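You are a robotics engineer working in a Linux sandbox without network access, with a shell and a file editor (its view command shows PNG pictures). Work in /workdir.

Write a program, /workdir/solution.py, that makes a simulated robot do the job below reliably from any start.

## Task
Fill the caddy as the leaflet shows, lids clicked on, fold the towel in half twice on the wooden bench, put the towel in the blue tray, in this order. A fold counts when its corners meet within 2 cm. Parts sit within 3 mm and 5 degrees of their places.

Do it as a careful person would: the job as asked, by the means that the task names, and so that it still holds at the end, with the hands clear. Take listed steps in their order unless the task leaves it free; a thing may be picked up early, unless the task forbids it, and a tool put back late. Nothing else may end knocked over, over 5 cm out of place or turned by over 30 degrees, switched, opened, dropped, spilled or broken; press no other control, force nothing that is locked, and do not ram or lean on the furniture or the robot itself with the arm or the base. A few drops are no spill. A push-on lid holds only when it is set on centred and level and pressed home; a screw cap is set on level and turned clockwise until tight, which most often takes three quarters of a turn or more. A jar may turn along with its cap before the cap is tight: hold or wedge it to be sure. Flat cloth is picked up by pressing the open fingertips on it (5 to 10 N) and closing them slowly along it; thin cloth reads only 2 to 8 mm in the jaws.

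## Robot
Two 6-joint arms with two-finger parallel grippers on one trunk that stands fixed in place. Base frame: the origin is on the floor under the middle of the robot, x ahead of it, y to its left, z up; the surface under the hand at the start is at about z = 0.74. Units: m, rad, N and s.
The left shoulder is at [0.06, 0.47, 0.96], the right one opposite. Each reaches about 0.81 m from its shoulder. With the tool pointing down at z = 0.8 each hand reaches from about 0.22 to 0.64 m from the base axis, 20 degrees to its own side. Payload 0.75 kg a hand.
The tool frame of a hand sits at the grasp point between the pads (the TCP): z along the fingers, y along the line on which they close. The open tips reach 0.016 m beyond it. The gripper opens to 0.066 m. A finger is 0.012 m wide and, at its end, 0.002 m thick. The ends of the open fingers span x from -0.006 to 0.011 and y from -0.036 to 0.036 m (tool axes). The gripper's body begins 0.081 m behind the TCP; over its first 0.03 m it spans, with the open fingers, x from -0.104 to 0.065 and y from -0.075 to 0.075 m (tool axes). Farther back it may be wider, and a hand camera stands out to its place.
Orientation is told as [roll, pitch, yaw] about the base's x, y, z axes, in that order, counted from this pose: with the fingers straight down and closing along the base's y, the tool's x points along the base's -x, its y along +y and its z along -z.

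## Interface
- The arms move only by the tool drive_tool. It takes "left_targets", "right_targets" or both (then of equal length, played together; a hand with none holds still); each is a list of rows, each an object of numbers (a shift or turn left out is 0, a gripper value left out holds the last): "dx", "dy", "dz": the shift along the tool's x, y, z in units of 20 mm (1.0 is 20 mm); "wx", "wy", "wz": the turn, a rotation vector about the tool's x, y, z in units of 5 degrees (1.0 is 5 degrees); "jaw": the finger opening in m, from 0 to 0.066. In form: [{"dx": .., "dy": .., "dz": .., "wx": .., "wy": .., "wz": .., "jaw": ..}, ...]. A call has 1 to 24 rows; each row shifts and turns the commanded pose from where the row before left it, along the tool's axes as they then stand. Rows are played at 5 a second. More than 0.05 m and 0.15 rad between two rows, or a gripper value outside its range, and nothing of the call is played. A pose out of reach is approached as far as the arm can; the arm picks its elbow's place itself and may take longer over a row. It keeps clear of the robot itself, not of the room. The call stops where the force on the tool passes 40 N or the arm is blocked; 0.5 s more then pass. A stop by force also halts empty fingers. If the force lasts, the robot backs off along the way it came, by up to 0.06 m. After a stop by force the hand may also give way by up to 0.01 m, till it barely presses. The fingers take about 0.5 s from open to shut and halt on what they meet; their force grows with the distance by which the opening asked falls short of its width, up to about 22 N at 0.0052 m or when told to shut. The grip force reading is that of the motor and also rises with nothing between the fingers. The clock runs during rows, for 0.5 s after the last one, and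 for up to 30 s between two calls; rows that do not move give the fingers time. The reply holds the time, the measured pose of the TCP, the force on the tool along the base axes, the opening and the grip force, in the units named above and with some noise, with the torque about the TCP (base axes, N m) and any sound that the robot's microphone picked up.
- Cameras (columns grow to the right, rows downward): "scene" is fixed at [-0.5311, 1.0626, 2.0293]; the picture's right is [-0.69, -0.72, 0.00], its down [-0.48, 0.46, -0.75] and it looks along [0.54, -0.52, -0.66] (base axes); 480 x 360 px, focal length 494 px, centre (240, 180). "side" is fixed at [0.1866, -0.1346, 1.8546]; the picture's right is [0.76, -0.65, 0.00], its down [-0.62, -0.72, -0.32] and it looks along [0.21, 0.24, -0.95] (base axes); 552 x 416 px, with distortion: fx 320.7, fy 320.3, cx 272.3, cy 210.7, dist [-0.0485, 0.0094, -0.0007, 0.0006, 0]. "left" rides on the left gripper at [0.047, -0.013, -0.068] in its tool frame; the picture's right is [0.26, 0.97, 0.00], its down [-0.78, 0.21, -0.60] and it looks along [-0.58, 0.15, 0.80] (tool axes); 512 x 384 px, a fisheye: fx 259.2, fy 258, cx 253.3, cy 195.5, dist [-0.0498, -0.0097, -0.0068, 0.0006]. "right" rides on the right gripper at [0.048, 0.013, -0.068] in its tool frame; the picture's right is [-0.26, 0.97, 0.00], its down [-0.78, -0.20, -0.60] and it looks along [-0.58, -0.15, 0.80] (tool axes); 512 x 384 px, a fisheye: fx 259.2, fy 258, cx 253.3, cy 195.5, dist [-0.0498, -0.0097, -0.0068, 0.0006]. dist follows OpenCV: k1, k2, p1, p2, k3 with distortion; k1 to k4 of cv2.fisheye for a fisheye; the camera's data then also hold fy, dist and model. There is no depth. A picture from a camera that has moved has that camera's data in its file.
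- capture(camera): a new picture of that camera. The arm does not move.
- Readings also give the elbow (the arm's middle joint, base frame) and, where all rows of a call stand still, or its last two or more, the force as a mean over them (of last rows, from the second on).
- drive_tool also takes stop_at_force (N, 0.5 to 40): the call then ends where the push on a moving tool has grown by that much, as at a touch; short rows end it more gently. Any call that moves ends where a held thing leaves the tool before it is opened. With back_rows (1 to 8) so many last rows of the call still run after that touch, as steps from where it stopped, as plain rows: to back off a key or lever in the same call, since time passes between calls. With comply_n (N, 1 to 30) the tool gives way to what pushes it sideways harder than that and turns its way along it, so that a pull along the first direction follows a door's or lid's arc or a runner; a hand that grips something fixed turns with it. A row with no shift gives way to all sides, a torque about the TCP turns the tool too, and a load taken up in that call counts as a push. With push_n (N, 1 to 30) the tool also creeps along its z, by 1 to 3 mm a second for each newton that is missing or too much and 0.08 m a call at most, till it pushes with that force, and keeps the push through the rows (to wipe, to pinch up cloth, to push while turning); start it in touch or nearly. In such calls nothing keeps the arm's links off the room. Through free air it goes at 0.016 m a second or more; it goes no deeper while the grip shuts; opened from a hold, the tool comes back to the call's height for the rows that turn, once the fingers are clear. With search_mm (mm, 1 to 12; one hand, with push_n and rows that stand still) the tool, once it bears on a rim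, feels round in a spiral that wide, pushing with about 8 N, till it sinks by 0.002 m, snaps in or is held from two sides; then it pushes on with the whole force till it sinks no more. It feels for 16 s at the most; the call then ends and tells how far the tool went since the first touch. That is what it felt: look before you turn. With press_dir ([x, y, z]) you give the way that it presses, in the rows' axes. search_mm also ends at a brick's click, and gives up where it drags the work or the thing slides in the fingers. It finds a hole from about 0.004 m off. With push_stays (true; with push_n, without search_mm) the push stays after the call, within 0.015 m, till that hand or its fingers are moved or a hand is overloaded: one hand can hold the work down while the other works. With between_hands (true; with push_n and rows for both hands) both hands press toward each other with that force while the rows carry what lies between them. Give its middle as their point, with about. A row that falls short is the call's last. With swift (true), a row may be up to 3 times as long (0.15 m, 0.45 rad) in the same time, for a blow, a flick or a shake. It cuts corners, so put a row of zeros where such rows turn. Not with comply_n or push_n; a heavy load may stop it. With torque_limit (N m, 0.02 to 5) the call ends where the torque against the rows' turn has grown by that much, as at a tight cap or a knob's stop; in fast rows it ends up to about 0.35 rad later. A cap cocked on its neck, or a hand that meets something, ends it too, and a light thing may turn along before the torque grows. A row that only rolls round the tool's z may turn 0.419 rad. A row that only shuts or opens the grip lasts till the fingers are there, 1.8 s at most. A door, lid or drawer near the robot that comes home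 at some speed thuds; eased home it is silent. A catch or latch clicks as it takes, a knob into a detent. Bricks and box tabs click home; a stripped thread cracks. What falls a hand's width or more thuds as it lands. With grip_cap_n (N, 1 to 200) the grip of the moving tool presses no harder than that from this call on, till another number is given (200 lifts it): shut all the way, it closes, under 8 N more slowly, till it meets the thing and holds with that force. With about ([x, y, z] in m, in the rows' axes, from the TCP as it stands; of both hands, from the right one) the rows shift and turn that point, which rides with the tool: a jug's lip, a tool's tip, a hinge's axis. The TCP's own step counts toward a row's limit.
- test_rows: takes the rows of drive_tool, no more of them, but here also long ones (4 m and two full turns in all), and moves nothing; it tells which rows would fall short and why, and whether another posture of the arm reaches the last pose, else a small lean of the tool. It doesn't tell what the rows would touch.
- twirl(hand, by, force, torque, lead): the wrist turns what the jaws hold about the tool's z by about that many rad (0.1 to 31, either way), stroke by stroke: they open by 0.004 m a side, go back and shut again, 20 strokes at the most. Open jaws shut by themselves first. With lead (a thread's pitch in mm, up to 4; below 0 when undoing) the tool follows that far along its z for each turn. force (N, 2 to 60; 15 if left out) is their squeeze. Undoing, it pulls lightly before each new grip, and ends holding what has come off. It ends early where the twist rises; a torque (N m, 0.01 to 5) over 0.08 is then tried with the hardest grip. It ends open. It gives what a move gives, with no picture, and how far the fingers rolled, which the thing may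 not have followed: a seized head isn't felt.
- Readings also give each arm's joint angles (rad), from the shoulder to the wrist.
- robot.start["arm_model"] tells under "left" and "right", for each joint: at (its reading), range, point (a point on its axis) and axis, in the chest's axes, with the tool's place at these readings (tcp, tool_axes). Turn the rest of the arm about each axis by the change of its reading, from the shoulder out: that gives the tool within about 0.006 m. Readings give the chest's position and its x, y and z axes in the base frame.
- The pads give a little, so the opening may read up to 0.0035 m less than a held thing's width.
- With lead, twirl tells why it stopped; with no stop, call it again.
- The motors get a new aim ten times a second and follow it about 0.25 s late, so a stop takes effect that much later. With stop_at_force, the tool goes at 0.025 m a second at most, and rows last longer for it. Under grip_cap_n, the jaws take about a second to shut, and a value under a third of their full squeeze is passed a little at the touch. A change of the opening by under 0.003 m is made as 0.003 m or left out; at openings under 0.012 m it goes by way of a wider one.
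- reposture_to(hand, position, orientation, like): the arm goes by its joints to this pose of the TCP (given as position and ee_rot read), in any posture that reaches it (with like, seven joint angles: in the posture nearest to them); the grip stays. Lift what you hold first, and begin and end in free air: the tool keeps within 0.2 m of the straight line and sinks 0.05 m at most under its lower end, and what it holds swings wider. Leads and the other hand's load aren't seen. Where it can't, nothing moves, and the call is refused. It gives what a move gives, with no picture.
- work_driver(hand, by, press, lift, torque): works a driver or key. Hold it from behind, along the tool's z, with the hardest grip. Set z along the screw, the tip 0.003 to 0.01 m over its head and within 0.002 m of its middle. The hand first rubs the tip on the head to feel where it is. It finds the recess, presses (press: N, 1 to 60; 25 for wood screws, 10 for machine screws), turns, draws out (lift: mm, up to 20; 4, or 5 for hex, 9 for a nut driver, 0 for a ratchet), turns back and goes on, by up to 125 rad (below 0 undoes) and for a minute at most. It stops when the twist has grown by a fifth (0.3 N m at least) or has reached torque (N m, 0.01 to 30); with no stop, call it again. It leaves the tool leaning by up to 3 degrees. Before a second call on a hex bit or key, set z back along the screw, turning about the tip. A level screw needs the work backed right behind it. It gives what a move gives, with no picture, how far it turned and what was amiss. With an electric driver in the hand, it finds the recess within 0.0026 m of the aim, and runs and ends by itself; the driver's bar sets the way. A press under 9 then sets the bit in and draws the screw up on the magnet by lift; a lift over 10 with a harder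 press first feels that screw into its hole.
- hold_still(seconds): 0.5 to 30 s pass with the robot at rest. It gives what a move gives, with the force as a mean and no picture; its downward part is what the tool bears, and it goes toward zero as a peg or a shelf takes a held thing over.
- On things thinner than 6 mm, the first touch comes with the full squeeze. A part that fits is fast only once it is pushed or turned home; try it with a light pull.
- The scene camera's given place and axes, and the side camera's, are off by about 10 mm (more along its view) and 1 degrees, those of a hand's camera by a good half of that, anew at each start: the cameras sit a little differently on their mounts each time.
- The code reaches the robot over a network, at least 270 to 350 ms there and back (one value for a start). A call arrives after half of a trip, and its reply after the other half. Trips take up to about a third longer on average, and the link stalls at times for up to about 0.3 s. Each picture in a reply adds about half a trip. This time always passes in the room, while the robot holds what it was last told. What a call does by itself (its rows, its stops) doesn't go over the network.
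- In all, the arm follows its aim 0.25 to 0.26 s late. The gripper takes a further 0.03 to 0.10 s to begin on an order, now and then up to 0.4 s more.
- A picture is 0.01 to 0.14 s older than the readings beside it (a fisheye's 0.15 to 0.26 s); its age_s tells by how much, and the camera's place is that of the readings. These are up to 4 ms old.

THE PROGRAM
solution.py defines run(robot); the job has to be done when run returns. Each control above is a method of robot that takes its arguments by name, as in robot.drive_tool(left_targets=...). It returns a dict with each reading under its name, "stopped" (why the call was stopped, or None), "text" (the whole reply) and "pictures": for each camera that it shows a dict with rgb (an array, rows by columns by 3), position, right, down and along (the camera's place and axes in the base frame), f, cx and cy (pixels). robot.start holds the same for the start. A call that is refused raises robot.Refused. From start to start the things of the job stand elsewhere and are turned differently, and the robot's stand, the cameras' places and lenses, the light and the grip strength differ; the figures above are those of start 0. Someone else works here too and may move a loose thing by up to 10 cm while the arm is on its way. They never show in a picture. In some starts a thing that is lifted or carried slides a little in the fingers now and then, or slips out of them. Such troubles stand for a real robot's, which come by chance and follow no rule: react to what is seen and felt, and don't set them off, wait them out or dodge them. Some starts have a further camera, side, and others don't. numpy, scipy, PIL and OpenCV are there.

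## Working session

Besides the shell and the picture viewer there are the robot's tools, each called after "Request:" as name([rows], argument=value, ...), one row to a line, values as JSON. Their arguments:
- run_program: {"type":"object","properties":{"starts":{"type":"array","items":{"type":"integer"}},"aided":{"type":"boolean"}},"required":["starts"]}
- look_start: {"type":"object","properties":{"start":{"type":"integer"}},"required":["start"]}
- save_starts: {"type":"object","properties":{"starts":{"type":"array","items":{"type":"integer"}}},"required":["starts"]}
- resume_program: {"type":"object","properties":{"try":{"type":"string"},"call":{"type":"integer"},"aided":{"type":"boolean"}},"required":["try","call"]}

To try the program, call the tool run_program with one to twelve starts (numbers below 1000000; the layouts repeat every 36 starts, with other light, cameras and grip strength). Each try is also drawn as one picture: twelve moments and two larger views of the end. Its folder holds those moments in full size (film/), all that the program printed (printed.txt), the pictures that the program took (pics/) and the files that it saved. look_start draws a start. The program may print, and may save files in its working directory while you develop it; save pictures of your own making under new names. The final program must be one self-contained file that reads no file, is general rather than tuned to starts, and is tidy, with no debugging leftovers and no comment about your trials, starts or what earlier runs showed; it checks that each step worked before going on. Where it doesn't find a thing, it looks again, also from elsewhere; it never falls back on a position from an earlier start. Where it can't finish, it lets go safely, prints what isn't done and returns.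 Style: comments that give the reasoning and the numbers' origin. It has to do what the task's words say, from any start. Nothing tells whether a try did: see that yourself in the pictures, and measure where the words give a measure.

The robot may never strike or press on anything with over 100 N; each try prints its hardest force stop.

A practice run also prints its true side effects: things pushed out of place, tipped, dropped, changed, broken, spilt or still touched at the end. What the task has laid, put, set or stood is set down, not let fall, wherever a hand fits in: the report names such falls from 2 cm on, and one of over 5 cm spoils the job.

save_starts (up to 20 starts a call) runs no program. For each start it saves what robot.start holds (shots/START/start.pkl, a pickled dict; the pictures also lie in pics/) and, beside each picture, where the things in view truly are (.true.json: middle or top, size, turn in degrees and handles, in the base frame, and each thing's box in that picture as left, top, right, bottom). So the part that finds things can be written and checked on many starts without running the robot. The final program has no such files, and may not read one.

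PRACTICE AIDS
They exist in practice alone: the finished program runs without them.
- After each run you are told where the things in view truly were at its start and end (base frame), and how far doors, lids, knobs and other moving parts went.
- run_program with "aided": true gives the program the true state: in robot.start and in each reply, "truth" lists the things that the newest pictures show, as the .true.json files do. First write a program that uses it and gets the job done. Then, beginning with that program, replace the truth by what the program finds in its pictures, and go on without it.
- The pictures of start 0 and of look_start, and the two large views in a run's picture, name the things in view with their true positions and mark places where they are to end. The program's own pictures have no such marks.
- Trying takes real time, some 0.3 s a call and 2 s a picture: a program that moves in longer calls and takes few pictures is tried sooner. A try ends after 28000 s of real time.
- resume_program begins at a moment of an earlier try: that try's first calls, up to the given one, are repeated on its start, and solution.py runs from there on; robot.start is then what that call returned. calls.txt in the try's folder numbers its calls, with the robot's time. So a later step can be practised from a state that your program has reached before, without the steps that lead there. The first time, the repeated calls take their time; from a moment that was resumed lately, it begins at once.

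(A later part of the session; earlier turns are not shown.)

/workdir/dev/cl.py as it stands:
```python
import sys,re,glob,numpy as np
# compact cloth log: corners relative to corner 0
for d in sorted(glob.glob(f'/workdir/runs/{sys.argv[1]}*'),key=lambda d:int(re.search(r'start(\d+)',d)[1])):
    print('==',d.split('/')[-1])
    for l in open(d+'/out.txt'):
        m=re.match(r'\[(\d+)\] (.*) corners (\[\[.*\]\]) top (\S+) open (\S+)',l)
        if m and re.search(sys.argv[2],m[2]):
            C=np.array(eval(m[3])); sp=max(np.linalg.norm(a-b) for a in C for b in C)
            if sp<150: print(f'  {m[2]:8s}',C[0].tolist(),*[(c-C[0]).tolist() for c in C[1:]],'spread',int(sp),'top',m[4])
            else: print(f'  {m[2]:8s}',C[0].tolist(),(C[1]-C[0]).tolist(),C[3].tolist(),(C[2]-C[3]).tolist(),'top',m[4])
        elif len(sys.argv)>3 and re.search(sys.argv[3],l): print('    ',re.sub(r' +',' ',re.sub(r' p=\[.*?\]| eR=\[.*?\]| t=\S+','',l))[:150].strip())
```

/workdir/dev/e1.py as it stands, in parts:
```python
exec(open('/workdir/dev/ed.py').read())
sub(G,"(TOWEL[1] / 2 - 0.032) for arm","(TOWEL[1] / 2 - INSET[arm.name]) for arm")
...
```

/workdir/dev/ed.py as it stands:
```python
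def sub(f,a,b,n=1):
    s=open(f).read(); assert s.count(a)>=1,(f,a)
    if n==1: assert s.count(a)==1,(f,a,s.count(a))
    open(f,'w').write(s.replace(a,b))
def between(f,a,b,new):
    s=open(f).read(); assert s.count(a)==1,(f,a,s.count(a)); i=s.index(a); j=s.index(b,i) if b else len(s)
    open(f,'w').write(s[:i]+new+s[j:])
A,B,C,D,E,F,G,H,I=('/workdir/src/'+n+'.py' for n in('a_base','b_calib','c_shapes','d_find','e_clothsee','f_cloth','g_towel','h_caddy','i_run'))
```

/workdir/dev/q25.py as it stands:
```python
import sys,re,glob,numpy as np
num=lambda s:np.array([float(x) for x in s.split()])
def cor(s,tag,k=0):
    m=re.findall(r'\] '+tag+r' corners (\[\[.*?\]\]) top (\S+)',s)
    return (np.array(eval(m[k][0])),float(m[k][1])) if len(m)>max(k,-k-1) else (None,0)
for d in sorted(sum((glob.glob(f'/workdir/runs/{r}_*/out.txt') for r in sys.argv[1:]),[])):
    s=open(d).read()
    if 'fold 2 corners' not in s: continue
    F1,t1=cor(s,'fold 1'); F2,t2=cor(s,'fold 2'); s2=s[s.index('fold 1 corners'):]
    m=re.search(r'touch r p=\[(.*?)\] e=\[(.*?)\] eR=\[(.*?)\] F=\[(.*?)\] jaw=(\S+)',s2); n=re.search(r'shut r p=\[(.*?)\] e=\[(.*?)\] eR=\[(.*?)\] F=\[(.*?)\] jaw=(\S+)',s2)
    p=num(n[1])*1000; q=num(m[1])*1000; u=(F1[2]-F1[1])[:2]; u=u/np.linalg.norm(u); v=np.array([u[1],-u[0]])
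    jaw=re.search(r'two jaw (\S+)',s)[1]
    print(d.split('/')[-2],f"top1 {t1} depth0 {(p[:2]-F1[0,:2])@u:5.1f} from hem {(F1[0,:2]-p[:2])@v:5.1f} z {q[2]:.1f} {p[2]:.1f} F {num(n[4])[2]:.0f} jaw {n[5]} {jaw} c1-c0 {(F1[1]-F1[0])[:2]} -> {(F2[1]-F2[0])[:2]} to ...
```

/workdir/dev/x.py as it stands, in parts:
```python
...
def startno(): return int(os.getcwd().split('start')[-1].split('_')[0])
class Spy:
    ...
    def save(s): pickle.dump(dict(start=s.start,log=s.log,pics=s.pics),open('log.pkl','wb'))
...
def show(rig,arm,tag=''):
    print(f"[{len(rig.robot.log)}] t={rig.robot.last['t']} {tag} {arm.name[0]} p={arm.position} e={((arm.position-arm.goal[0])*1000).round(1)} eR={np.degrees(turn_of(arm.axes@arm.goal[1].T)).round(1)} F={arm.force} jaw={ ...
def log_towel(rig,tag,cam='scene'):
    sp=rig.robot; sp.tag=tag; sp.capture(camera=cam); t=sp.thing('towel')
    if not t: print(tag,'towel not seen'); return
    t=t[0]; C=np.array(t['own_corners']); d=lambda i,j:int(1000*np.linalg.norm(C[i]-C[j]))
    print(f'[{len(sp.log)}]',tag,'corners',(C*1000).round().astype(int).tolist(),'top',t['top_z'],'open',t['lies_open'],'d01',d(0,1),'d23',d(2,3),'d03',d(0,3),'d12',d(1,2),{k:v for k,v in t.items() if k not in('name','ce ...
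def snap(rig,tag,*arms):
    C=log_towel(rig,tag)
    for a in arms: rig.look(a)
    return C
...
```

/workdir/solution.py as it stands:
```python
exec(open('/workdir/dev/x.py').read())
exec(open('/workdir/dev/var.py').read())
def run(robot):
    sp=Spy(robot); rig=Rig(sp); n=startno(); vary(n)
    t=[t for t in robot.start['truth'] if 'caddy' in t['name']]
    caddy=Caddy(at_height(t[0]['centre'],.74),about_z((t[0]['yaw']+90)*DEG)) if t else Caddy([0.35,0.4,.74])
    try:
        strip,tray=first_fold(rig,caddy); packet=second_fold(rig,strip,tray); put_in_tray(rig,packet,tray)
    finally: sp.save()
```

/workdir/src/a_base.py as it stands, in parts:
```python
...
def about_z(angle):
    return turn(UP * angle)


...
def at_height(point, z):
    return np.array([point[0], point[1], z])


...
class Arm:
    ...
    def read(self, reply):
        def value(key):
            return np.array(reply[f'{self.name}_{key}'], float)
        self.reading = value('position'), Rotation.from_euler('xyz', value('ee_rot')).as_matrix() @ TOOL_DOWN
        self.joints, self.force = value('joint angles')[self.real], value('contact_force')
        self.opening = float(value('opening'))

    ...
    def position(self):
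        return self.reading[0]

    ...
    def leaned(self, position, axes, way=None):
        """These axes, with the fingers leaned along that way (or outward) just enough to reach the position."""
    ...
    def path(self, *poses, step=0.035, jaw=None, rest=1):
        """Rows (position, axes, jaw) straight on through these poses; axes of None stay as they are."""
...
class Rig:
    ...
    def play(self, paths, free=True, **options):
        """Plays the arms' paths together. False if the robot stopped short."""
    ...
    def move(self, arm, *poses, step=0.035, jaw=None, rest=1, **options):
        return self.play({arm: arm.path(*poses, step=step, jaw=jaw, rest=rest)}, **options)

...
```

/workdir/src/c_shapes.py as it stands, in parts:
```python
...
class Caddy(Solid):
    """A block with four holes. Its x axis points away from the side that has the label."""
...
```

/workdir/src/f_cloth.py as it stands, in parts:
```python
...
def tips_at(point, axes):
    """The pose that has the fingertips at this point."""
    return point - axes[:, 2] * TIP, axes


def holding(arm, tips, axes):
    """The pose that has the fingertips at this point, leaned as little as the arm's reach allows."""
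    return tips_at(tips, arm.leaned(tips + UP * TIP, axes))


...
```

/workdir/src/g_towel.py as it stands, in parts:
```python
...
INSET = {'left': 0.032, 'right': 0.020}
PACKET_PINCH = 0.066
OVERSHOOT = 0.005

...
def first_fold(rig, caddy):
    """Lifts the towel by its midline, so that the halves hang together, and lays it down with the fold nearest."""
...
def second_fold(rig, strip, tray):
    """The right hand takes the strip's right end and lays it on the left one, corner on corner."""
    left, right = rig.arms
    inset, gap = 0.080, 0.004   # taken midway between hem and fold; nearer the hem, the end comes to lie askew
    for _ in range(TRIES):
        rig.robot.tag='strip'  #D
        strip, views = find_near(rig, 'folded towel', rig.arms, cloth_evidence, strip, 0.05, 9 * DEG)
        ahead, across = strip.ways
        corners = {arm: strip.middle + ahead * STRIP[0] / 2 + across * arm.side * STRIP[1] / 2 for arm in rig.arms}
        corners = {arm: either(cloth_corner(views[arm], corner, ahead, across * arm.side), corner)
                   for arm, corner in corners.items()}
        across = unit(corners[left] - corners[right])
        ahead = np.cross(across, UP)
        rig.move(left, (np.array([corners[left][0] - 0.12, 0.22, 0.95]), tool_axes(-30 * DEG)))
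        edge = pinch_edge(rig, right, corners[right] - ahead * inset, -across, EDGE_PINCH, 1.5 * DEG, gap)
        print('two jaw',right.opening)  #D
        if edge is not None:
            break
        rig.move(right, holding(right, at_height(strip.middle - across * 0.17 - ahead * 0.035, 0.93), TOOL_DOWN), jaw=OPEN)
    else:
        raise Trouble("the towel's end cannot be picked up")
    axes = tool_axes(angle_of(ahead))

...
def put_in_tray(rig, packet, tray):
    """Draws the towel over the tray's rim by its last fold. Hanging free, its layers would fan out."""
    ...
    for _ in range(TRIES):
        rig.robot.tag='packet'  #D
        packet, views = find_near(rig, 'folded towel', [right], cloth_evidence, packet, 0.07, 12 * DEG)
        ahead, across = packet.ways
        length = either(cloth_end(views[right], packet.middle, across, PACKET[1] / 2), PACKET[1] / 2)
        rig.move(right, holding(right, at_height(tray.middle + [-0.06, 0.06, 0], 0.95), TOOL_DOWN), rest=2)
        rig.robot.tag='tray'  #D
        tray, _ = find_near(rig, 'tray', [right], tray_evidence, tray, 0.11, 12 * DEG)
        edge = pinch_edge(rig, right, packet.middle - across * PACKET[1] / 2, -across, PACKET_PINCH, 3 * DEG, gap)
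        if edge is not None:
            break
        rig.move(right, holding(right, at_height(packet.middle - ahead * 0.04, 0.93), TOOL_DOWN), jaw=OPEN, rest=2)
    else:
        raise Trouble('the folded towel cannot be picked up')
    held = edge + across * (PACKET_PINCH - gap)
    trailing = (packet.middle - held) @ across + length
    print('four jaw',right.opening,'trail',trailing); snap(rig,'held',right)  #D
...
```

```bash
cd /workdir; cat > dev/e2.py <<'E'
exec(open('/workdir/dev/ed.py').read())
sub(G,"PACKET_PINCH = 0.066\n","PACKET_PINCH = 0.055\nPACKET_TILT = 0.0\nHEM_INSET = 0.080\nEDGE_TILT = 1.5\n")
sub(G,"PACKET_PINCH, 3 * DEG, gap)","PACKET_PINCH, PACKET_TILT * DEG, gap)")
sub(G,"EDGE_PINCH, 1.5 * DEG, gap)","EDGE_PINCH, EDGE_TILT * DEG, gap)")
sub(G,"inset, gap = 0.080, 0.004","inset, gap = HEM_INSET, 0.004")
open(F,'a').write('''

def stroke(rig, arm, start, shift, ground, push=4.0):
    """Draws the top layer along by this shift with the shut fingertips."""
    axes = arm.leaned(at_height(start + shift, ground + TIP), TOOL_DOWN)
    above = tips_at(at_height(start, ground + 0.02), axes)
    rig.move(arm, (above[0] + UP * 0.04, axes), above, step=0.015, jaw=0.004)
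    rig.move(arm, (above[0] - UP * 0.004, axes))
    low = above[0] - UP * 0.017
    rig.play({arm: arm.path((low, axes), step=0.005, rest=0) + [(low, axes, 0.004, push)] * 2}, free=False)
    show(rig,arm,'stroke0')  #D
    first, aim = arm.position, at_height(low, arm.position[2])
    for _ in range(3):      # the arm gives under the friction, so it goes on until it has come far enough
        left = (shift - (arm.position - first)) * [1, 1, 0]
        if np.linalg.norm(left) < 0.002:
            break
        rig.play({arm: [(aim + left * t, axes, 0.004, push) for t in (0.2, 0.4, 0.6, 0.8, 1)]}, free=False)
        aim = aim + left
        show(rig,arm,'stroke1')  #D
    here = at_height(arm.position, aim[2])
    rig.play({arm: [(here, axes, 0.004), (here + UP * 0.01, axes, 0.004), (here + UP * 0.03, axes, 0.004)]})
    print('stroke',(shift*1000).round(1),((here-first)*1000).round(1))  #D
''')
E
python dev/e2.py; cat > dev/sol_towel.py <<'E'
exec(open('/workdir/dev/x.py').read())
exec(open('/workdir/dev/var.py').read())
def close_look(rig,tag,C):
    r=rig.right
    rig.move(r,holding(r,at_height(C.mean(0)-[0.07,0.035,0],0.84),TOOL_DOWN),jaw=OPEN,rest=2); return snap(rig,tag,r)
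def fix(rig,tag,C,ground,least):
    r=rig.right; C=close_look(rig,tag+' before',C)
    lag=C[:,1].max()-C[0,1]-0.003
    if lag>least:
        stroke(rig,r,C[0]-[0.05,0.035,0],np.array([0,lag,0]),ground); C=close_look(rig,tag+' after',C)
    return C
def run(robot):
    sp=Spy(robot); rig=Rig(sp); n=startno(); vary(n)
    t=[t for t in robot.start['truth'] if 'caddy' in t['name']]
    caddy=Caddy(at_height(t[0]['centre'],.74),about_z((t[0]['yaw']+90)*DEG)) if t else Caddy([0.35,0.4,.74])
    try:
        strip,tray=first_fold(rig,caddy); packet=second_fold(rig,strip,tray)
        r=rig.right; g=r.goal; fix(rig,'bench',log_towel(rig,'x'),0.74,0.008); rig.move(r,g,jaw=OPEN,rest=2)
        put_in_tray(rig,packet,tray); fix(rig,'tray',log_towel(rig,'x'),0.745,0.004)
    finally: sp.save()
E
cat > dev/var.py <<'E'
def vary(n):
    global PACKET_PINCH,PACKET_TILT,HEM_INSET
    PACKET_PINCH,PACKET_TILT=[(0.055,-3),(0.038,-3),(0.055,-8)][n%3]
    HEM_INSET=[0.070,0.096][n%2]
    print('VAR',PACKET_PINCH,PACKET_TILT,HEM_INSET)
E
cp dev/sol_towel.py solution.py
```

```text
(no output)
```

Request:
run_program(starts=[48,49,50,51,52,53,54,55,56,57,58,59], aided=true)

```text
start 48: the program ran to its end; ended at 182 s after 101 calls; force stops 0; side effects: none; picture: runs/040_start48/film.png
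truly, at the start (base frame, m): topping caddy middle [0.33, 0.365, 0.755], turned -96.0 degrees; syrup bottle middle [0.433, 0.57, 0.799], turned 118.0 degrees; oil bottle middle [0.586, 0.399, 0.799], turned -176.0 degrees; sugar shaker middle [0.578, 0.47, 0.772], turned 111.0 degrees; cocoa shaker middle [0.659, 0.399, 0.772], turned 175.0 degrees; bottle lid middle [0.553, 0.531, 0.757], turned 92.0 degrees; bottle lid middle [0.645, 0.511, 0.757], turned 141.0 degrees; shaker lid middle [0.475, 0.349, 0.747], turned 81.0 degrees; shaker lid middle [0.453, 0.484, 0.747], turned 155.0 degrees; towel middle [0.46, 0.046, 0.741], its own corners [[0.288, -0.183, 0.741], [0.605, -0.195, 0.741], [0.625, 0.266, 0.741], [0.309, 0.279, 0.743]], 100% lying open; wooden bench top [0.56, 0.05, 0.74], turned -90.0 degrees; blue tray top [0.415, -0.315, 0.745], turned -90.0 degrees; blue tray middle [0.415, -0.315, 0.755], turned -90.0 degrees; topping set leaflet middle [0.765, 0.039, 0.873], turned -100.0 degrees
truly, at the end (base frame, m): topping caddy middle [0.33, 0.365, 0.755], turned -96.0 degrees; syrup bottle middle [0.433, 0.57, 0.799], turned 118.0 degrees; oil bottle middle [0.586, 0.399, 0.799], turned -176.0 degrees; sugar shaker middle [0.578, 0.47, 0.772], turned 111.0 degrees; cocoa shaker middle [0.659, 0.399, 0.772], turned 175.0 degrees; bottle lid middle [0.553, 0.531, 0.757], turned 92.0 degrees; bottle lid middle [0.645, 0.511, 0.757], turned 141.0 degrees; shaker lid middle [0.475, 0.349, 0.747], turned 81.0 degrees; shaker lid middle [0.453, 0.484, 0.747], turned 155.0 degrees; towel middle [0.391, -0.306, 0.753], its own corners [[0.476, -0.216, 0.76], [0.472, -0.214, 0.765], [0.468, -0.213, 0.762], [0.457, -0.212, 0.762]], 24% lying open; wooden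 bench top [0.56, 0.05, 0.74], turned -90.0 degrees; blue tray top [0.415, -0.315, 0.745], turned -90.0 degrees; blue tray middle [0.415, -0.315, 0.755], turned -90.0 degrees

start 49: the program ran to its end; ended at 194 s after 111 calls; force stops 0; side effects: none; picture: runs/040_start49/film.png
truly, at the start (base frame, m): topping caddy middle [0.33, 0.331, 0.755], turned -93.0 degrees; syrup bottle middle [0.556, 0.423, 0.799], turned 130.0 degrees; oil bottle middle [0.536, 0.333, 0.799], turned -5.0 degrees; sugar shaker middle [0.644, 0.312, 0.772], turned 138.0 degrees; cocoa shaker middle [0.443, 0.445, 0.772], turned 108.0 degrees; bottle lid middle [0.592, 0.504, 0.757], turned 90.0 degrees; bottle lid middle [0.525, 0.276, 0.757], turned -73.0 degrees; shaker lid middle [0.416, 0.518, 0.747], turned 128.0 degrees; shaker lid middle [0.75, 0.415, 0.747], turned -46.0 degrees; towel middle [0.452, 0.004, 0.741], its own corners [[0.286, -0.229, 0.741], [0.604, -0.233, 0.741], [0.611, 0.229, 0.741], [0.294, 0.232, 0.743]], 100% lying open; wooden bench top [0.56, 0.0, 0.74], turned -90.0 degrees; blue tray top [0.415, -0.365, 0.745], turned -90.0 degrees; blue tray middle [0.415, -0.365, 0.755], turned -90.0 degrees; topping set leaflet middle [0.775, 0.047, 0.873], turned -90.0 degrees
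truly, at the end (base frame, m): topping caddy middle [0.33, 0.331, 0.755], turned -93.0 degrees; syrup bottle middle [0.556, 0.423, 0.799], turned 130.0 degrees; oil bottle middle [0.536, 0.333, 0.799], turned -5.0 degrees; sugar shaker middle [0.644, 0.312, 0.772], turned 138.0 degrees; cocoa shaker middle [0.443, 0.445, 0.772], turned 108.0 degrees; bottle lid middle [0.592, 0.504, 0.757], turned 90.0 degrees; bottle lid middle [0.525, 0.276, 0.757], turned -73.0 degrees; shaker lid middle [0.416, 0.518, 0.747], turned 128.0 degrees; shaker lid middle [0.75, 0.415, 0.747], turned -46.0 degrees; towel middle [0.382, -0.369, 0.753], its own corners [[0.447, -0.268, 0.763], [0.422, -0.262, 0.767], [0.447, -0.262, 0.748], [0.446, -0.262, 0.746]], 24% lying open; wooden bench top [0.56, 0.0, 0.74], turned -90.0 degrees; blue tray top [0.415, -0.365, 0.745], turned -90.0 degrees; blue tray middle [0.415, -0.365, 0.755], turned -90.0 degrees

start 50: the program ran to its end; ended at 196 s after 112 calls; force stops 0; side effects: none; picture: runs/040_start50/film.png
truly, at the start (base frame, m): topping caddy middle [0.382, 0.345, 0.755], turned -90.0 degrees; syrup bottle middle [0.469, 0.53, 0.799], turned 178.0 degrees; oil bottle middle [0.76, 0.368, 0.799], turned -123.0 degrees; sugar shaker middle [0.554, 0.474, 0.772], turned 30.0 degrees; cocoa shaker middle [0.592, 0.276, 0.772], turned 137.0 degrees; bottle lid middle [0.621, 0.542, 0.757], turned 48.0 degrees; bottle lid middle [0.678, 0.386, 0.757], turned -85.0 degrees; shaker lid middle [0.578, 0.36, 0.747], turned -102.0 degrees; shaker lid middle [0.503, 0.364, 0.747], turned 42.0 degrees; towel middle [0.519, -0.004, 0.741], its own corners [[0.362, -0.243, 0.741], [0.679, -0.235, 0.741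], [0.67, 0.226, 0.741], [0.353, 0.218, 0.743]], 100% lying open; wooden bench top [0.61, 0.0, 0.74], turned -90.0 degrees; blue tray top [0.465, -0.365, 0.745], turned -90.0 degrees; blue tray middle [0.465, -0.365, 0.755], turned -90.0 degrees
truly, at the end (base frame, m): topping caddy middle [0.382, 0.345, 0.755], turned -90.0 degrees; syrup bottle middle [0.469, 0.53, 0.799], turned 178.0 degrees; oil bottle middle [0.76, 0.368, 0.799], turned -123.0 degrees; sugar shaker middle [0.554, 0.474, 0.772], turned 30.0 degrees; cocoa shaker middle [0.592, 0.276, 0.772], turned 137.0 degrees; bottle lid middle [0.621, 0.542, 0.757], turned 48.0 degrees; bottle lid middle [0.678, 0.386, 0.757], turned -85.0 degrees; shaker lid middle [0.578, 0.36, 0.747], turned -102.0 degrees; shaker lid middle [0.503, 0.364, 0.747], turned 42.0 degrees; towel middle [0.432, -0.352, 0.754], its own corners [[0.482, -0.255, 0.765], [0.438, -0.26, 0.795], [0.48, -0.255, 0.747], [0.478, -0.255, 0.746]], 24% lying open; wooden bench top [0.61, 0.0, 0.74], turned -90.0 degrees; blue tray top [0.463, -0.358, 0.745], turned -90.0 degrees; blue tray middle [0.463, -0.358, 0.755], turned -90.0 degrees

start 51: the program ran to its end; ended at 190 s after 112 calls; force stops 0; side effects: none; picture: runs/040_start51/film.png
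truly, at the start (base frame, m): topping caddy middle [0.325, 0.448, 0.755], turned -98.0 degrees; syrup bottle middle [0.672, 0.39, 0.799], turned -124.0 degrees; oil bottle middle [0.606, 0.315, 0.799], turned 103.0 degrees; sugar shaker middle [0.412, 0.591, 0.772], turned -36.0 degrees; cocoa shaker middle [0.658, 0.51, 0.772], turned -104.0 degrees; bottle lid middle [0.438, 0.326, 0.757], turned 146.0 degrees; bottle lid middle [0.448, 0.445, 0.757], turned -27.0 degrees; shaker lid middle [0.521, 0.328, 0.747], turned 93.0 degrees; shaker lid middle [0.573, 0.466, 0.747], turned 134.0 degrees; towel middle [0.452, 0.054, 0.741], its own corners [[0.286, -0.179, 0.741], [0.604, -0.183, 0.741], [0.611, 0.279, 0.741], [0.294, 0.282, 0.743]], 100% lying open; wooden bench top [0.56, 0.05, 0.74], turned -90.0 degrees; blue tray top [0.415, -0.315, 0.745], turned -90.0 degrees
truly, at the end (base frame, m): topping caddy middle [0.325, 0.448, 0.755], turned -98.0 degrees; syrup bottle middle [0.672, 0.39, 0.799], turned -124.0 degrees; oil bottle middle [0.606, 0.315, 0.799], turned 103.0 degrees; sugar shaker middle [0.412, 0.591, 0.772], turned -36.0 degrees; cocoa shaker middle [0.658, 0.51, 0.772], turned -104.0 degrees; bottle lid middle [0.438, 0.326, 0.757], turned 146.0 degrees; bottle lid middle [0.448, 0.445, 0.757], turned -27.0 degrees; shaker lid middle [0.521, 0.328, 0.747], turned 93.0 degrees; shaker lid middle [0.573, 0.466, 0.747], turned 134.0 degrees; towel middle [0.38, -0.306, 0.752], its own corners [[0.459, -0.213, 0.761], [0.431, -0.217, 0.793], [0.433, -0.214, 0.784], [0.429, -0.212, 0.774]], 25% lying open; wooden bench top [0.56, 0.05, 0.74], turned -90.0 degrees; blue tray top [0.415, -0.315, 0.745], turned -90.0 degrees; blue tray middle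 [0.415, -0.315, 0.755], turned -90.0 degrees

start 52: the program ran to its end; ended at 174 s after 101 calls; force stops 0; side effects: none; picture: runs/040_start52/film.png
truly, at the start (base frame, m): topping caddy middle [0.395, 0.37, 0.755], turned -77.0 degrees; syrup bottle middle [0.595, 0.538, 0.799], turned 3.0 degrees; oil bottle middle [0.717, 0.369, 0.799], turned 130.0 degrees; sugar shaker middle [0.703, 0.517, 0.772], turned -125.0 degrees; cocoa shaker middle [0.546, 0.349, 0.772], turned 0.0 degrees; bottle lid middle [0.618, 0.34, 0.757], turned -84.0 degrees; bottle lid middle [0.348, 0.501, 0.757], turned 111.0 degrees; shaker lid middle [0.699, 0.28, 0.747], turned -5.0 degrees; shaker lid middle [0.636, 0.431, 0.747], turned 26.0 degrees; towel middle [0.483, 0.011, 0.741], its own corners [[0.318, -0.223, 0.741], [0.635, -0.225, 0.741], [0.641, 0.236, 0.741], [0.324, 0.239, 0.743]], 100% lying open; wooden bench top [0.61, 0.0, 0.74], turned -90.0 degrees; blue tray top [0.465, -0.365, 0.745], turned -90.0 degrees
truly, at the end (base frame, m): topping caddy middle [0.395, 0.37, 0.755], turned -77.0 degrees; syrup bottle middle [0.595, 0.538, 0.799], turned 3.0 degrees; oil bottle middle [0.717, 0.369, 0.799], turned 130.0 degrees; sugar shaker middle [0.703, 0.517, 0.772], turned -125.0 degrees; cocoa shaker middle [0.546, 0.349, 0.772], turned 0.0 degrees; bottle lid middle [0.618, 0.34, 0.757], turned -84.0 degrees; bottle lid middle [0.348, 0.501, 0.757], turned 111.0 degrees; shaker lid middle [0.699, 0.28, 0.747], turned -5.0 degrees; shaker lid middle [0.636, 0.431, 0.747], turned 26.0 degrees; towel middle [0.42, -0.373, 0.752], its own corners [[0.484, -0.267, 0.751], [0.488, -0.269, 0.75], [0.481, -0.262, 0.751],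 [0.482, -0.262, 0.746]], 24% lying open; wooden bench top [0.61, 0.0, 0.74], turned -90.0 degrees; blue tray top [0.465, -0.365, 0.745], turned -90.0 degrees; blue tray middle [0.465, -0.365, 0.755], turned -90.0 degrees

start 53: the program ran to its end; ended at 191 s after 111 calls; force stops 0; side effects: none; picture: runs/040_start53/film.png
truly, at the start (base frame, m): topping caddy middle [0.373, 0.384, 0.755], turned -82.0 degrees; syrup bottle middle [0.605, 0.284, 0.799], turned -15.0 degrees; oil bottle middle [0.589, 0.557, 0.799], turned -166.0 degrees; sugar shaker middle [0.513, 0.429, 0.772], turned -67.0 degrees; cocoa shaker middle [0.497, 0.338, 0.772], turned -167.0 degrees; bottle lid middle [0.439, 0.496, 0.757], turned -174.0 degrees; bottle lid middle [0.701, 0.42, 0.757], turned 179.0 degrees; shaker lid middle [0.627, 0.463, 0.747], turned -107.0 degrees; shaker lid middle [0.684, 0.34, 0.747], turned 74.0 degrees; towel middle [0.518, -0.002, 0.741], its own corners [[0.361, -0.241, 0.741], [0.678, -0.233, 0.741], [0.669, 0.228, 0.741], [0.352, 0.221, 0.743]], 100% lying open; wooden bench top [0.61, 0.0, 0.74], turned -90.0 degrees; blue tray top [0.465, -0.365, 0.745], turned -90.0 degrees; blue tray middle [0.465, -0.365, 0.755], turned -90.0 degrees
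truly, at the end (base frame, m): topping caddy middle [0.373, 0.384, 0.755], turned -82.0 degrees; syrup bottle middle [0.605, 0.284, 0.799], turned -15.0 degrees; oil bottle middle [0.589, 0.557, 0.799], turned -166.0 degrees; sugar shaker middle [0.513, 0.429, 0.772], turned -67.0 degrees; cocoa shaker middle [0.497, 0.338, 0.772], turned -167.0 degrees; bottle lid middle [0.439, 0.496, 0.757], turned -174.0 degrees; bottle lid middle [0.701, 0.42, 0.757], turned 179.0 degrees; shaker lid middle [0.627, 0.463, 0.747], turned -107.0 degrees; shaker lid middle [0.684, 0.34, 0.747], turned 74.0 degrees; towel middle [0.44, -0.362, 0.752], its own corners [[0.517, -0.272, 0.765], [0.517, -0.262, 0.748], [0.515, -0.264, 0.748], [0.514, -0.262, 0.746]], 24% lying open; wooden bench top [0.61, 0.0, 0.74], turned -90.0 degrees; blue tray top [0.465, -0.365, 0.745], turned -90.0 degrees; blue tray middle [0.465, -0.365, 0.755], turned -90.0 degrees

start 54: the program ran to its end; ended at 190 s after 111 calls; force stops 0; side effects: none; picture: runs/040_start54/film.png
truly, at the start (base frame, m): topping caddy middle [0.434, 0.334, 0.755], turned -86.0 degrees; syrup bottle middle [0.591, 0.48, 0.799], turned 63.0 degrees; oil bottle middle [0.637, 0.365, 0.799], turned -122.0 degrees; sugar shaker middle [0.791, 0.43, 0.772], turned -93.0 degrees; cocoa shaker middle [0.504, 0.49, 0.772], turned 132.0 degrees; bottle lid middle [0.651, 0.255, 0.757], turned 74.0 degrees; bottle lid middle [0.749, 0.311, 0.757], turned -79.0 degrees; shaker lid middle [0.563, 0.359, 0.747], turned -31.0 degrees; shaker lid middle [0.359, 0.503, 0.747], turned -33.0 degrees; towel middle [0.47, 0.021, 0.741], its own corners [[0.309, -0.215, 0.741], [0.626, -0.213, 0.741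], [0.625, 0.249, 0.741], [0.308, 0.246, 0.743]], 100% lying open; wooden bench top [0.61, 0.0, 0.74], turned -90.0 degrees; blue tray top [0.465, -0.365, 0.745], turned -90.0 degrees; blue tray middle [0.465, -0.365, 0.755], turned -90.0 degrees
truly, at the end (base frame, m): topping caddy middle [0.434, 0.334, 0.755], turned -86.0 degrees; syrup bottle middle [0.591, 0.48, 0.799], turned 63.0 degrees; oil bottle middle [0.637, 0.365, 0.799], turned -122.0 degrees; sugar shaker middle [0.791, 0.43, 0.772], turned -93.0 degrees; cocoa shaker middle [0.504, 0.49, 0.772], turned 132.0 degrees; bottle lid middle [0.651, 0.255, 0.757], turned 74.0 degrees; bottle lid middle [0.749, 0.311, 0.757], turned -79.0 degrees; shaker lid middle [0.563, 0.359, 0.747], turned -31.0 degrees; shaker lid middle [0.359, 0.503, 0.747], turned -33.0 degrees; towel middle [0.457, -0.352, 0.753], its own corners [[0.534, -0.268, 0.761], [0.543, -0.267, 0.76], [0.541, -0.262, 0.768], [0.506, -0.259, 0.75]], 22% lying open; wooden bench top [0.61, 0.0, 0.74], turned -90.0 degrees; blue tray top [0.464, -0.362, 0.745], turned -90.0 degrees; blue tray middle [0.464, -0.362, 0.755], turned -90.0 degrees

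start 55: the program ran to its end; ended at 173 s after 101 calls; force stops 0; side effects: none; picture: runs/040_start55/film.png
truly, at the start (base frame, m): topping caddy middle [0.329, 0.375, 0.755], turned -96.0 degrees; syrup bottle middle [0.61, 0.355, 0.799], turned 179.0 degrees; oil bottle middle [0.757, 0.495, 0.799], turned -17.0 degrees; sugar shaker middle [0.678, 0.307, 0.772], turned 10.0 degrees; cocoa shaker middle [0.486, 0.393, 0.772], turned 5.0 degrees; bottle lid middle [0.662, 0.441, 0.757], turned 15.0 degrees; bottle lid middle [0.595, 0.447, 0.757], turned 157.0 degrees; shaker lid middle [0.3, 0.545, 0.747], turned 77.0 degrees; shaker lid middle [0.515, 0.494, 0.747], turned -96.0 degrees; towel middle [0.492, 0.062, 0.741], its own corners [[0.35, -0.186, 0.741], [0.666, -0.159, 0.741], [0.629, 0.301, 0.741], [0.313, 0.274, 0.743]], 100% lying open; wooden bench top [0.56, 0.05, 0.74], turned -90.0 degrees; blue tray top [0.415, -0.315, 0.745], turned -90.0 degrees; blue tray middle [0.415, -0.315, 0.755], turned -90.0 degrees; topping set leaflet middle [0.773, 0.016, 0.873], turned -84.0 degrees
truly, at the end (base frame, m): topping caddy middle [0.329, 0.375, 0.755], turned -96.0 degrees; syrup bottle middle [0.61, 0.355, 0.799], turned 179.0 degrees; oil bottle middle [0.757, 0.495, 0.799], turned -17.0 degrees; sugar shaker middle [0.678, 0.307, 0.772], turned 10.0 degrees; cocoa shaker middle [0.486, 0.393, 0.772], turned 5.0 degrees; bottle lid middle [0.662, 0.441, 0.757], turned 15.0 degrees; bottle lid middle [0.595, 0.447, 0.757], turned 157.0 degrees; shaker lid middle [0.3, 0.545, 0.747], turned 77.0 degrees; shaker lid middle [0.515, 0.494, 0.747], turned -96.0 degrees; towel middle [0.383, -0.32, 0.752],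 its own corners [[0.465, -0.223, 0.75], [0.467, -0.212, 0.749], [0.458, -0.216, 0.747], [0.457, -0.218, 0.746]], 25% lying open; wooden bench top [0.56, 0.05, 0.74], turned -90.0 degrees; blue tray top [0.415, -0.315, 0.745], turned -90.0 degrees; blue tray middle [0.415, -0.315, 0.755], turned -90.0 degrees

start 56: the program ran to its end; ended at 174 s after 101 calls; force stops 0; side effects: none; picture: runs/040_start56/film.png
truly, at the start (base frame, m): topping caddy middle [0.31, 0.367, 0.755], turned -93.0 degrees; syrup bottle middle [0.711, 0.476, 0.799], turned -128.0 degrees; oil bottle middle [0.535, 0.419, 0.799], turned -57.0 degrees; sugar shaker middle [0.457, 0.418, 0.772], turned 120.0 degrees; cocoa shaker middle [0.474, 0.574, 0.772], turned -156.0 degrees; bottle lid middle [0.326, 0.472, 0.757], turned -164.0 degrees; bottle lid middle [0.683, 0.373, 0.757], turned -113.0 degrees; shaker lid middle [0.566, 0.345, 0.747], turned -146.0 degrees; shaker lid middle [0.639, 0.53, 0.747], turned 55.0 degrees; towel middle [0.442, 0.048, 0.741], its own corners [[0.27, -0.18, 0.741], [0.587, -0.193, 0.741], [0.607, 0.268, 0.741], [0.291, 0.281, 0.743]], 100% lying open; wooden bench top [0.56, 0.05, 0.74], turned -90.0 degrees; blue tray top [0.415, -0.315, 0.745], turned -90.0 degrees; blue tray middle [0.415, -0.315, 0.755], turned -90.0 degrees
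truly, at the end (base frame, m): topping caddy middle [0.31, 0.367, 0.755], turned -93.0 degrees; syrup bottle middle [0.711, 0.476, 0.799], turned -128.0 degrees; oil bottle middle [0.535, 0.419, 0.799], turned -57.0 degrees; sugar shaker middle [0.457, 0.418, 0.772], turned 120.0 degrees; cocoa shaker middle [0.474, 0.574, 0.772], turned -156.0 degrees; bottle lid middle [0.326, 0.472, 0.757], turned -164.0 degrees; bottle lid middle [0.683, 0.373, 0.757], turned -113.0 degrees; shaker lid middle [0.566, 0.345, 0.747], turned -146.0 degrees; shaker lid middle [0.639, 0.53, 0.747], turned 55.0 degrees; towel middle [0.378, -0.321, 0.754], its own corners [[0.435, -0.218, 0.761], [0.425, -0.212, 0.777], [0.427, -0.212, 0.771], [0.427, -0.212, 0.761]], 25% lying open; wooden bench top [0.56, 0.05, 0.74], turned -90.0 degrees; blue tray top [0.415, -0.315, 0.745], turned -90.0 degrees; blue tray middle [0.415, -0.315, 0.755], turned -90.0 degrees

start 57: the program ran to its end; ended at 203 s after 111 calls; force stops 0; side effects: none; picture: runs/040_start57/film.png
truly, at the start (base frame, m): topping caddy middle [0.328, 0.406, 0.755], turned -91.0 degrees; syrup bottle middle [0.544, 0.368, 0.799], turned -47.0 degrees; oil bottle middle [0.64, 0.46, 0.799], turned 159.0 degrees; sugar shaker middle [0.55, 0.467, 0.772], turned 106.0 degrees; cocoa shaker middle [0.403, 0.569, 0.772], turned 111.0 degrees; bottle lid middle [0.44, 0.465, 0.757], turned -128.0 degrees; bottle lid middle [0.281, 0.536, 0.757], turned -169.0 degrees; shaker lid middle [0.443, 0.333, 0.747], turned 66.0 degrees; shaker lid middle [0.735, 0.344, 0.747], turned 88.0 degrees; towel middle [0.452, 0.054, 0.741], its own corners [[0.286, -0.179, 0.741], [0.604, -0.183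, 0.741], [0.611, 0.279, 0.741], [0.294, 0.282, 0.743]], 100% lying open; wooden bench top [0.56, 0.05, 0.74], turned -90.0 degrees; blue tray top [0.415, -0.315, 0.745], turned -90.0 degrees; blue tray middle [0.415, -0.315, 0.755], turned -90.0 degrees
truly, at the end (base frame, m): topping caddy middle [0.328, 0.406, 0.755], turned -91.0 degrees; syrup bottle middle [0.544, 0.368, 0.799], turned -47.0 degrees; oil bottle middle [0.64, 0.46, 0.799], turned 159.0 degrees; sugar shaker middle [0.55, 0.467, 0.772], turned 106.0 degrees; cocoa shaker middle [0.403, 0.569, 0.772], turned 111.0 degrees; bottle lid middle [0.44, 0.465, 0.757], turned -128.0 degrees; bottle lid middle [0.281, 0.536, 0.757], turned -169.0 degrees; shaker lid middle [0.443, 0.333, 0.747], turned 66.0 degrees; shaker lid middle [0.735, 0.344, 0.747], turned 88.0 degrees; towel middle [0.381, -0.309, 0.752], its own corners [[0.456, -0.217, 0.767], [0.427, -0.204, 0.781], [0.443, -0.212, 0.751], [0.439, -0.214, 0.747]], 25% lying open; wooden bench top [0.56, 0.05, 0.74], turned -90.0 degrees; blue tray top [0.415, -0.315, 0.745], turned -90.0 degrees; blue tray middle [0.415, -0.315, 0.755], turned -90.0 degrees

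start 58: the program ran to its end; ended at 168 s after 101 calls; force stops 0; side effects: none; picture: runs/040_start58/film.png
truly, at the start (base frame, m): topping caddy middle [0.393, 0.335, 0.755], turned -90.0 degrees; syrup bottle middle [0.577, 0.313, 0.799], turned 71.0 degrees; oil bottle middle [0.533, 0.416, 0.799], turned -102.0 degrees; sugar shaker middle [0.674, 0.29, 0.772], turned -31.0 degrees; cocoa shaker middle [0.591, 0.566, 0.772], turned 3.0 degrees; bottle lid middle [0.664, 0.438, 0.757], turned 148.0 degrees; bottle lid middle [0.5, 0.282, 0.757], turned -155.0 degrees; shaker lid middle [0.436, 0.478, 0.747], turned -43.0 degrees; shaker lid middle [0.329, 0.489, 0.747], turned 170.0 degrees; towel middle [0.547, 0.004, 0.741], its own corners [[0.371, -0.221, 0.741], [0.688, -0.239, 0.741], [0.717, 0.22, 0.741], [0.401, 0.239, 0.743]], 100% lying open; wooden bench top [0.61, 0.0, 0.74], turned -90.0 degrees; blue tray top [0.465, -0.365, 0.745], turned -90.0 degrees; blue tray middle [0.465, -0.365, 0.755], turned -90.0 degrees
truly, at the end (base frame, m): topping caddy middle [0.393, 0.335, 0.755], turned -90.0 degrees; syrup bottle middle [0.577, 0.313, 0.799], turned 71.0 degrees; oil bottle middle [0.533, 0.416, 0.799], turned -102.0 degrees; sugar shaker middle [0.674, 0.29, 0.772], turned -31.0 degrees; cocoa shaker middle [0.591, 0.566, 0.772], turned 3.0 degrees; bottle lid middle [0.664, 0.438, 0.757], turned 148.0 degrees; bottle lid middle [0.5, 0.282, 0.757], turned -155.0 degrees; shaker lid middle [0.436, 0.478, 0.747], turned -43.0 degrees; shaker lid middle [0.329, 0.489, 0.747], turned 170.0 degrees; towel middle [0.431, -0.374, 0.753], its own corners [[0.489, -0.269, 0.751], [0.498, -0.268, 0.75],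 [0.496, -0.263, 0.747], [0.49, -0.264, 0.746]], 24% lying open; wooden bench top [0.61, 0.0, 0.74], turned -90.0 degrees; blue tray top [0.465, -0.367, 0.745], turned -90.0 degrees; blue tray middle [0.465, -0.367, 0.755], turned -90.0 degrees

start 59: the program ran to its end; ended at 174 s after 101 calls; force stops 0; side effects: none; picture: runs/040_start59/film.png
truly, at the start (base frame, m): topping caddy middle [0.337, 0.391, 0.755], turned -115.0 degrees; syrup bottle middle [0.501, 0.315, 0.799], turned 178.0 degrees; oil bottle middle [0.544, 0.429, 0.799], turned 169.0 degrees; sugar shaker middle [0.476, 0.516, 0.772], turned -165.0 degrees; cocoa shaker middle [0.68, 0.481, 0.772], turned 81.0 degrees; bottle lid middle [0.615, 0.453, 0.757], turned 131.0 degrees; bottle lid middle [0.361, 0.568, 0.757], turned 73.0 degrees; shaker lid middle [0.422, 0.59, 0.747], turned -1.0 degrees; shaker lid middle [0.645, 0.374, 0.747], turned -52.0 degrees; towel middle [0.477, 0.062, 0.741], its own corners [[0.305, -0.166, 0.741], [0.622, -0.179, 0.741], [0.642, 0.281, 0.741], [0.327, 0.295, 0.743]], 100% lying open; wooden bench top [0.56, 0.05, 0.74], turned -90.0 degrees; blue tray top [0.415, -0.315, 0.745], turned -90.0 degrees; blue tray middle [0.415, -0.315, 0.755], turned -90.0 degrees; topping set leaflet middle [0.76, 0.036, 0.873], turned -79.0 degrees
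truly, at the end (base frame, m): topping caddy middle [0.337, 0.391, 0.755], turned -115.0 degrees; syrup bottle middle [0.501, 0.315, 0.799], turned 178.0 degrees; oil bottle middle [0.544, 0.429, 0.799], turned 169.0 degrees; sugar shaker middle [0.476, 0.516, 0.772], turned -165.0 degrees; cocoa shaker middle [0.68, 0.481, 0.772], turned 81.0 degrees; bottle lid middle [0.615, 0.453, 0.757], turned 131.0 degrees; bottle lid middle [0.361, 0.568, 0.757], turned 73.0 degrees; shaker lid middle [0.422, 0.59, 0.747], turned -1.0 degrees; shaker lid middle [0.645, 0.374, 0.747], turned -52.0 degrees; towel middle [0.376, -0.319, 0.752], its own corners [[0.436, -0.214, 0.753], [0.438, -0.212, 0.767], [0.447, -0.213, 0.748], [0.448, -0.212, 0.746]], 25% lying open; wooden bench top [0.56, 0.05, 0.74], turned -90.0 degrees; blue tray top [0.415, -0.315, 0.745], turned -90.0 degrees; blue tray middle [0.415, -0.315, 0.755], turned -90.0 degrees; topping set leaflet middle [0.674, 0.069, 0.873], turned -68.0 degrees
```

```bash
cd /workdir; python dev/q25.py 040 | cut -c5-; python dev/cl.py 040 "before|after" "VAR|four jaw|^stroke" | sed 's/  */ /g; s/ top 0\./ t/; s/ trail.*//' | paste -s | sed 's/==/\n/g' | sed 's/\t/ /g; s/  */ /g; s/,//g'
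```

```text
start48 top1 0.756 depth0  48.7 from hem  58.2 z 757.6 758.1 F 16 jaw 0.0079 0.0061 c1-c0 [8 5] -> [7 3] top 0.767
start49 top1 0.756 depth0  60.0 from hem  87.6 z 757.0 757.6 F 13 jaw 0.0038 0.0035 c1-c0 [7 5] -> [-5 51] top 0.787
start50 top1 0.756 depth0  52.5 from hem  55.9 z 757.6 758.3 F 14 jaw 0.0088 0.0042 c1-c0 [8 5] -> [-4 26] top 0.791
start51 top1 0.757 depth0  58.6 from hem  81.9 z 756.1 756.6 F 11 jaw 0.0029 0.0029 c1-c0 [5 4] -> [ 7 15] top 0.784
start52 top1 0.756 depth0  51.7 from hem  59.4 z 757.3 758.1 F 16 jaw 0.0055 0.0049 c1-c0 [8 6] -> [6 0] top 0.766
start53 top1 0.756 depth0  54.7 from hem  80.4 z 757.1 757.8 F 15 jaw 0.0101 0.0032 c1-c0 [8 5] -> [ 7 17] top 0.786
start54 top1 0.756 depth0  51.7 from hem  56.9 z 756.8 757.5 F 16 jaw 0.0089 0.0043 c1-c0 [7 4] -> [ 8 11] top 0.778
start55 top1 0.757 depth0  60.1 from hem  86.3 z 761.5 762.4 F 16 jaw 0.0036 0.0034 c1-c0 [5 3] -> [6 9] top 0.779
start56 top1 0.756 depth0  58.6 from hem  58.5 z 756.0 756.9 F 13 jaw 0.0086 0.0074 c1-c0 [5 5] -> [ 2 10] top 0.786
start57 top1 0.756 depth0  57.5 from hem  85.0 z 758.2 758.8 F 14 jaw 0.0068 0.0032 c1-c0 [8 5] -> [ 6 18] top 0.787
start58 top1 0.756 depth0  54.4 from hem  56.6 z 756.6 757.2 F 14 jaw 0.0079 0.0043 c1-c0 [8 4] -> [8 5] top 0.8
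start59 top1 0.764 depth0  60.1 from hem  79.6 z 757.1 757.9 F 16 jaw 0.007 0.003 c1-c0 [9 4] -> [15  9] top 0.795

 040_start48 VAR 0.055 -3 0.07 bench before [455 56 746] [7 3 -1] [4 6 -4] [2 2 -5] spread 8 t767 four jaw 0.0034 tray before [477 -246 751] [-5 12 -1] [-7 15 -4] [-19 34 -3] spread 39 t792 stroke [ 0. 31. 0.] [ 1.5 31.4 0. ] tray after [476 -216 760] [-4 2 5] [-8 3 2] [-19 4 2] spread 19 t79 
 040_start49 VAR 0.038 -3 0.096 bench before [451 -48 777] [-5 51 -31] [13 48 -35] [11 44 -36] spread 60 t787 stroke [ 0. 48. 0.] [ 2. 48.5 0. ] bench after [457 7 775] [-4 44 -29] [10 40 -33] [8 35 -34] spread 52 t787 four jaw 0.0032 tray before [447 -276 749] [-16 14 10] [0 14 -1] [-1 13 -3] spread 23 t794 stroke [ 0. 11. 0.] [ 0.2 11. 0. ] tray after [447 -268 763] [-25 6 4] [0 6 -15] [-1 6 -17] spread 31 t792 
 040_start50 VAR 0.055 -8 0.07 bench before [525 1 755] [-4 26 1] [8 -24 -12] [5 -25 -14] spread 53 t791 stroke [ 0. 23. 0.] [-0.2 24.3 0. ] bench after [524 28 758] [-5 31 -10] [9 -22 -15] [6 -23 -17] spread 55 t791 four jaw 0.0024 tray before [483 -273 761] [-39 30 22] [-1 1 -13] [-3 1 -15] spread 59 t792 stroke [ 0. 27. 0.] [ 0.1 29.9 0. ] tray after [482 -255 765] [-44 -5 30] [-2 0 -18] [-4 0 -19] spread 63 t795 
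 040_start51 VAR 0.055 -3 0.096 bench before [452 33 746] [7 15 -2] [5 4 -3] [1 2 -5] spread 16 t784 stroke [ 0. 12. 0.] [ 2.6 11.2 0. ] bench after [453 44 746] [7 15 -2] [6 4 -3] [1 2 -5] spread 16 t784 four jaw 0.0032 tray before [462 -236 746] [-23 24 21] [-22 24 9] [-25 24 5] spread 39 t791 stroke [ 0. 21. 0.] [-0.3 24.1 0. ] tray after [459 -213 761] [-28 -4 32] [-26 -1 23] [-30 1 13] spread 42 t793 
 040_start52 VAR 0.038 -3 0.07 bench before [501 4 746] [6 0 -2] [1 4 -4] [1 -2 -5] spread 6 t766 four jaw 0.0029 tray before [486 -269 752] [4 -2 -2] [-4 7 2] [-4 7 -3] spread 12 t789 stroke [0. 4. 0.] [-0.7 4.1 0. ] tray after [484 -267 751] [4 -2 -1] [-3 5 0] [-2 5 -5] spread 10 t789 
 040_start53 VAR 0.055 -8 0.096 bench before [490 -25 746] [7 17 1] [6 9 -3] [5 5 -5] spread 18 t786 stroke [ 0. 14. 0.] [ 1. 13.4 0. ] bench after [491 -11 746] [7 17 0] [6 8 -3] [5 3 -5] spread 18 t786 four jaw 0.004 tray before [518 -288 751] [1 22 -1] [-1 17 -3] [-2 14 -5] spread 22 t791 stroke [ 0. 19. 0.] [ 1.4 18.6 0. ] tray after [517 -272 765] [0 10 -17] [-2 8 -17] [-3 10 -19] spread 21 t787 
 040_start54 VAR 0.055 -3 0.07 bench before [498 -9 763] [8 11 -18] [8 16 -21] [6 11 -22] spread 27 t778 stroke [ 0. 13. 0.] [-0.9 14. 0. ] bench after [496 2 764] [9 12 -19] [9 16 -22] [7 11 -23] spread 28 t778 four jaw 0.0038 tray before [532 -312 760] [11 7 -11] [11 18 -14] [-8 48 -14] spread 50 t799 stroke [ 0. 45. 0.] [ 1.4 44.2 0. ] tray after [534 -268 761] [9 1 -1] [7 6 7] [-28 9 -11] spread 39 t786 
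 040_start55 VAR 0.038 -3 0.096 bench before [475 73 746] [6 9 -2] [-2 0 -4] [-3 -4 -5] spread 16 t779 four jaw 0.0029 tray before [464 -233 751] [2 13 -1] [-6 7 -3] [-7 6 -5] spread 13 t79 stroke [ 0. 10. 0.] [0.6 8.6 0. ] tray after [465 -223 750] [2 11 -1] [-7 7 -3] [-8 5 -4] spread 12 t788 
 040_start56 VAR 0.055 -8 0.07 bench before [464 63 746] [2 10 -1] [3 9 -3] [0 4 -5] spread 10 t786 four jaw 0.0023 tray before [434 -219 758] [-10 7 16] [-8 7 11] [-7 7 1] spread 20 t803 stroke [0. 4. 0.] [1. 4. 0.] tray after [435 -218 761] [-10 6 16] [-8 6 10] [-8 6 0] spread 19 t801 
 040_start57 VAR 0.055 -3 0.096 bench before [450 39 746] [6 18 -2] [7 10 -3] [5 5 -5] spread 19 t787 stroke [ 0. 15. 0.] [ 1.4 15.7 0. ] bench after [450 55 746] [6 17 -1] [7 9 -4] [5 4 -5] spread 18 t787 four jaw 0.0043 tray before [458 -236 750] [-14 24 10] [-12 22 -2] [-13 21 -4] spread 29 t792 stroke [ 0. 21. 0.] [ 0.7 21.6 0. ] tray after [456 -217 767] [-29 13 14] [-13 5 -16] [-17 3 -20] spread 37 t788 
 040_start58 VAR 0.038 -3 0.07 bench before [500 -4 751] [8 5 -6] [7 8 -8] [3 4 -10] spread 13 t8 four jaw 0.0029 tray before [488 -271 758] [9 3 -8] [7 7 -10] [2 6 -12] spread 14 t791 stroke [0. 4. 0.] [0.6 2.2 0. ] tray after [489 -269 751] [9 1 -1] [7 6 -4] [1 5 -5] spread 10 t791 
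 040_start59 VAR 0.055 -8 0.096 bench before [425 54 747] [15 9 -5] [25 -11 -4] [25 -11 -6] spread 27 t795 four jaw 0.0041 tray before [436 -220 751] [0 8 14] [11 2 -3] [12 2 -5] spread 23 t797 stroke [0. 5. 0.] [0.4 5.6 0. ] tray after [436 -214 753] [2 2 14] [11 1 -5] [12 2 -7] spread 23 t797
```

```bash
cd /workdir/runs; for n in $(ls | cut -c1-3 | sort -u | sed -n 3,26p); do d=$(ls -d ${n}_* | head -1); echo "$n x$(ls -d ${n}_* | wc -l) $(wc -l < $d/solution.py) $(grep -o -E "pinch[a-z_0-9]*\(" $d/solution.py | sort | uniq -c | tr -s ' \n' ' ') | $(grep -h -o -E '^\[[0-9]+\] [a-zA-Z0-9 ]+ corners' $d/out.txt 2>/dev/null | sed 's/^\[[0-9]*\] //; s/ corners//' | tr '\n' ',' | cut -c1-110)"; done
```

```text
005 x4 14  | 
006 x4 44  2 pinch(  | 
007 x4 30  | 
008 x4 36  | 
009 x4 24  | 
010 x6 14  | 
011 x3 37  3 pinch(  | start,pinched,hanging,laid,open,fold 1,
012 x6 40  3 pinch(  | start,pinched,hanging,laid,fold 1,pinched,half up,hanging,laid,fold 2,pinched,hanging,over,laid,in tray,
013 x4 53  3 pinch(  | start,pinched,ready,laid,fold 1,pinched,hanging,ready,laid,fold 2,pinched,hanging,ready,laid,in tray,
014 x5 36  2 pinch(  | start,ready,laid,fold 1,pinched,up,near,laid,open,fold 2,
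015 x6 13  1 pinch(  | start,ready,laid,fold 1,pinched,up,laid,fold 2,pinched,hanging,ready,laid,in tray,
016 x6 29  2 pinch(  | start,ready,laid,fold 1,lift,
017 x8 26  2 pinch(  | start,
018 x12 15  1 pinch_edge(  | start,ready,laid,fold 1,held,up,over,laid,fold 2,held,hanging,ready,laid,in tray,
019 x12 16  1 pinch_edge(  | start,ready,laid,fold 1,thin,freed,thin,freed,thin,freed,held,up,
020 x12 16  1 pinch_edge(  | start,ready,laid,fold 1,
021 x12 18  1 pinch_edge(  | start,ready,laid,fold 1,held,up,over,laid,fold 2,held,across,laid,in tray,
022 x6 6  | start,laid,fold 1,held,up,laid,fold 2,held,across,in tray,
023 x4 11  | 
024 x2 24  | 
025 x4 11  | 
026 x1 18  | 
027 x3 17  | 
028 x2 17  | 
```

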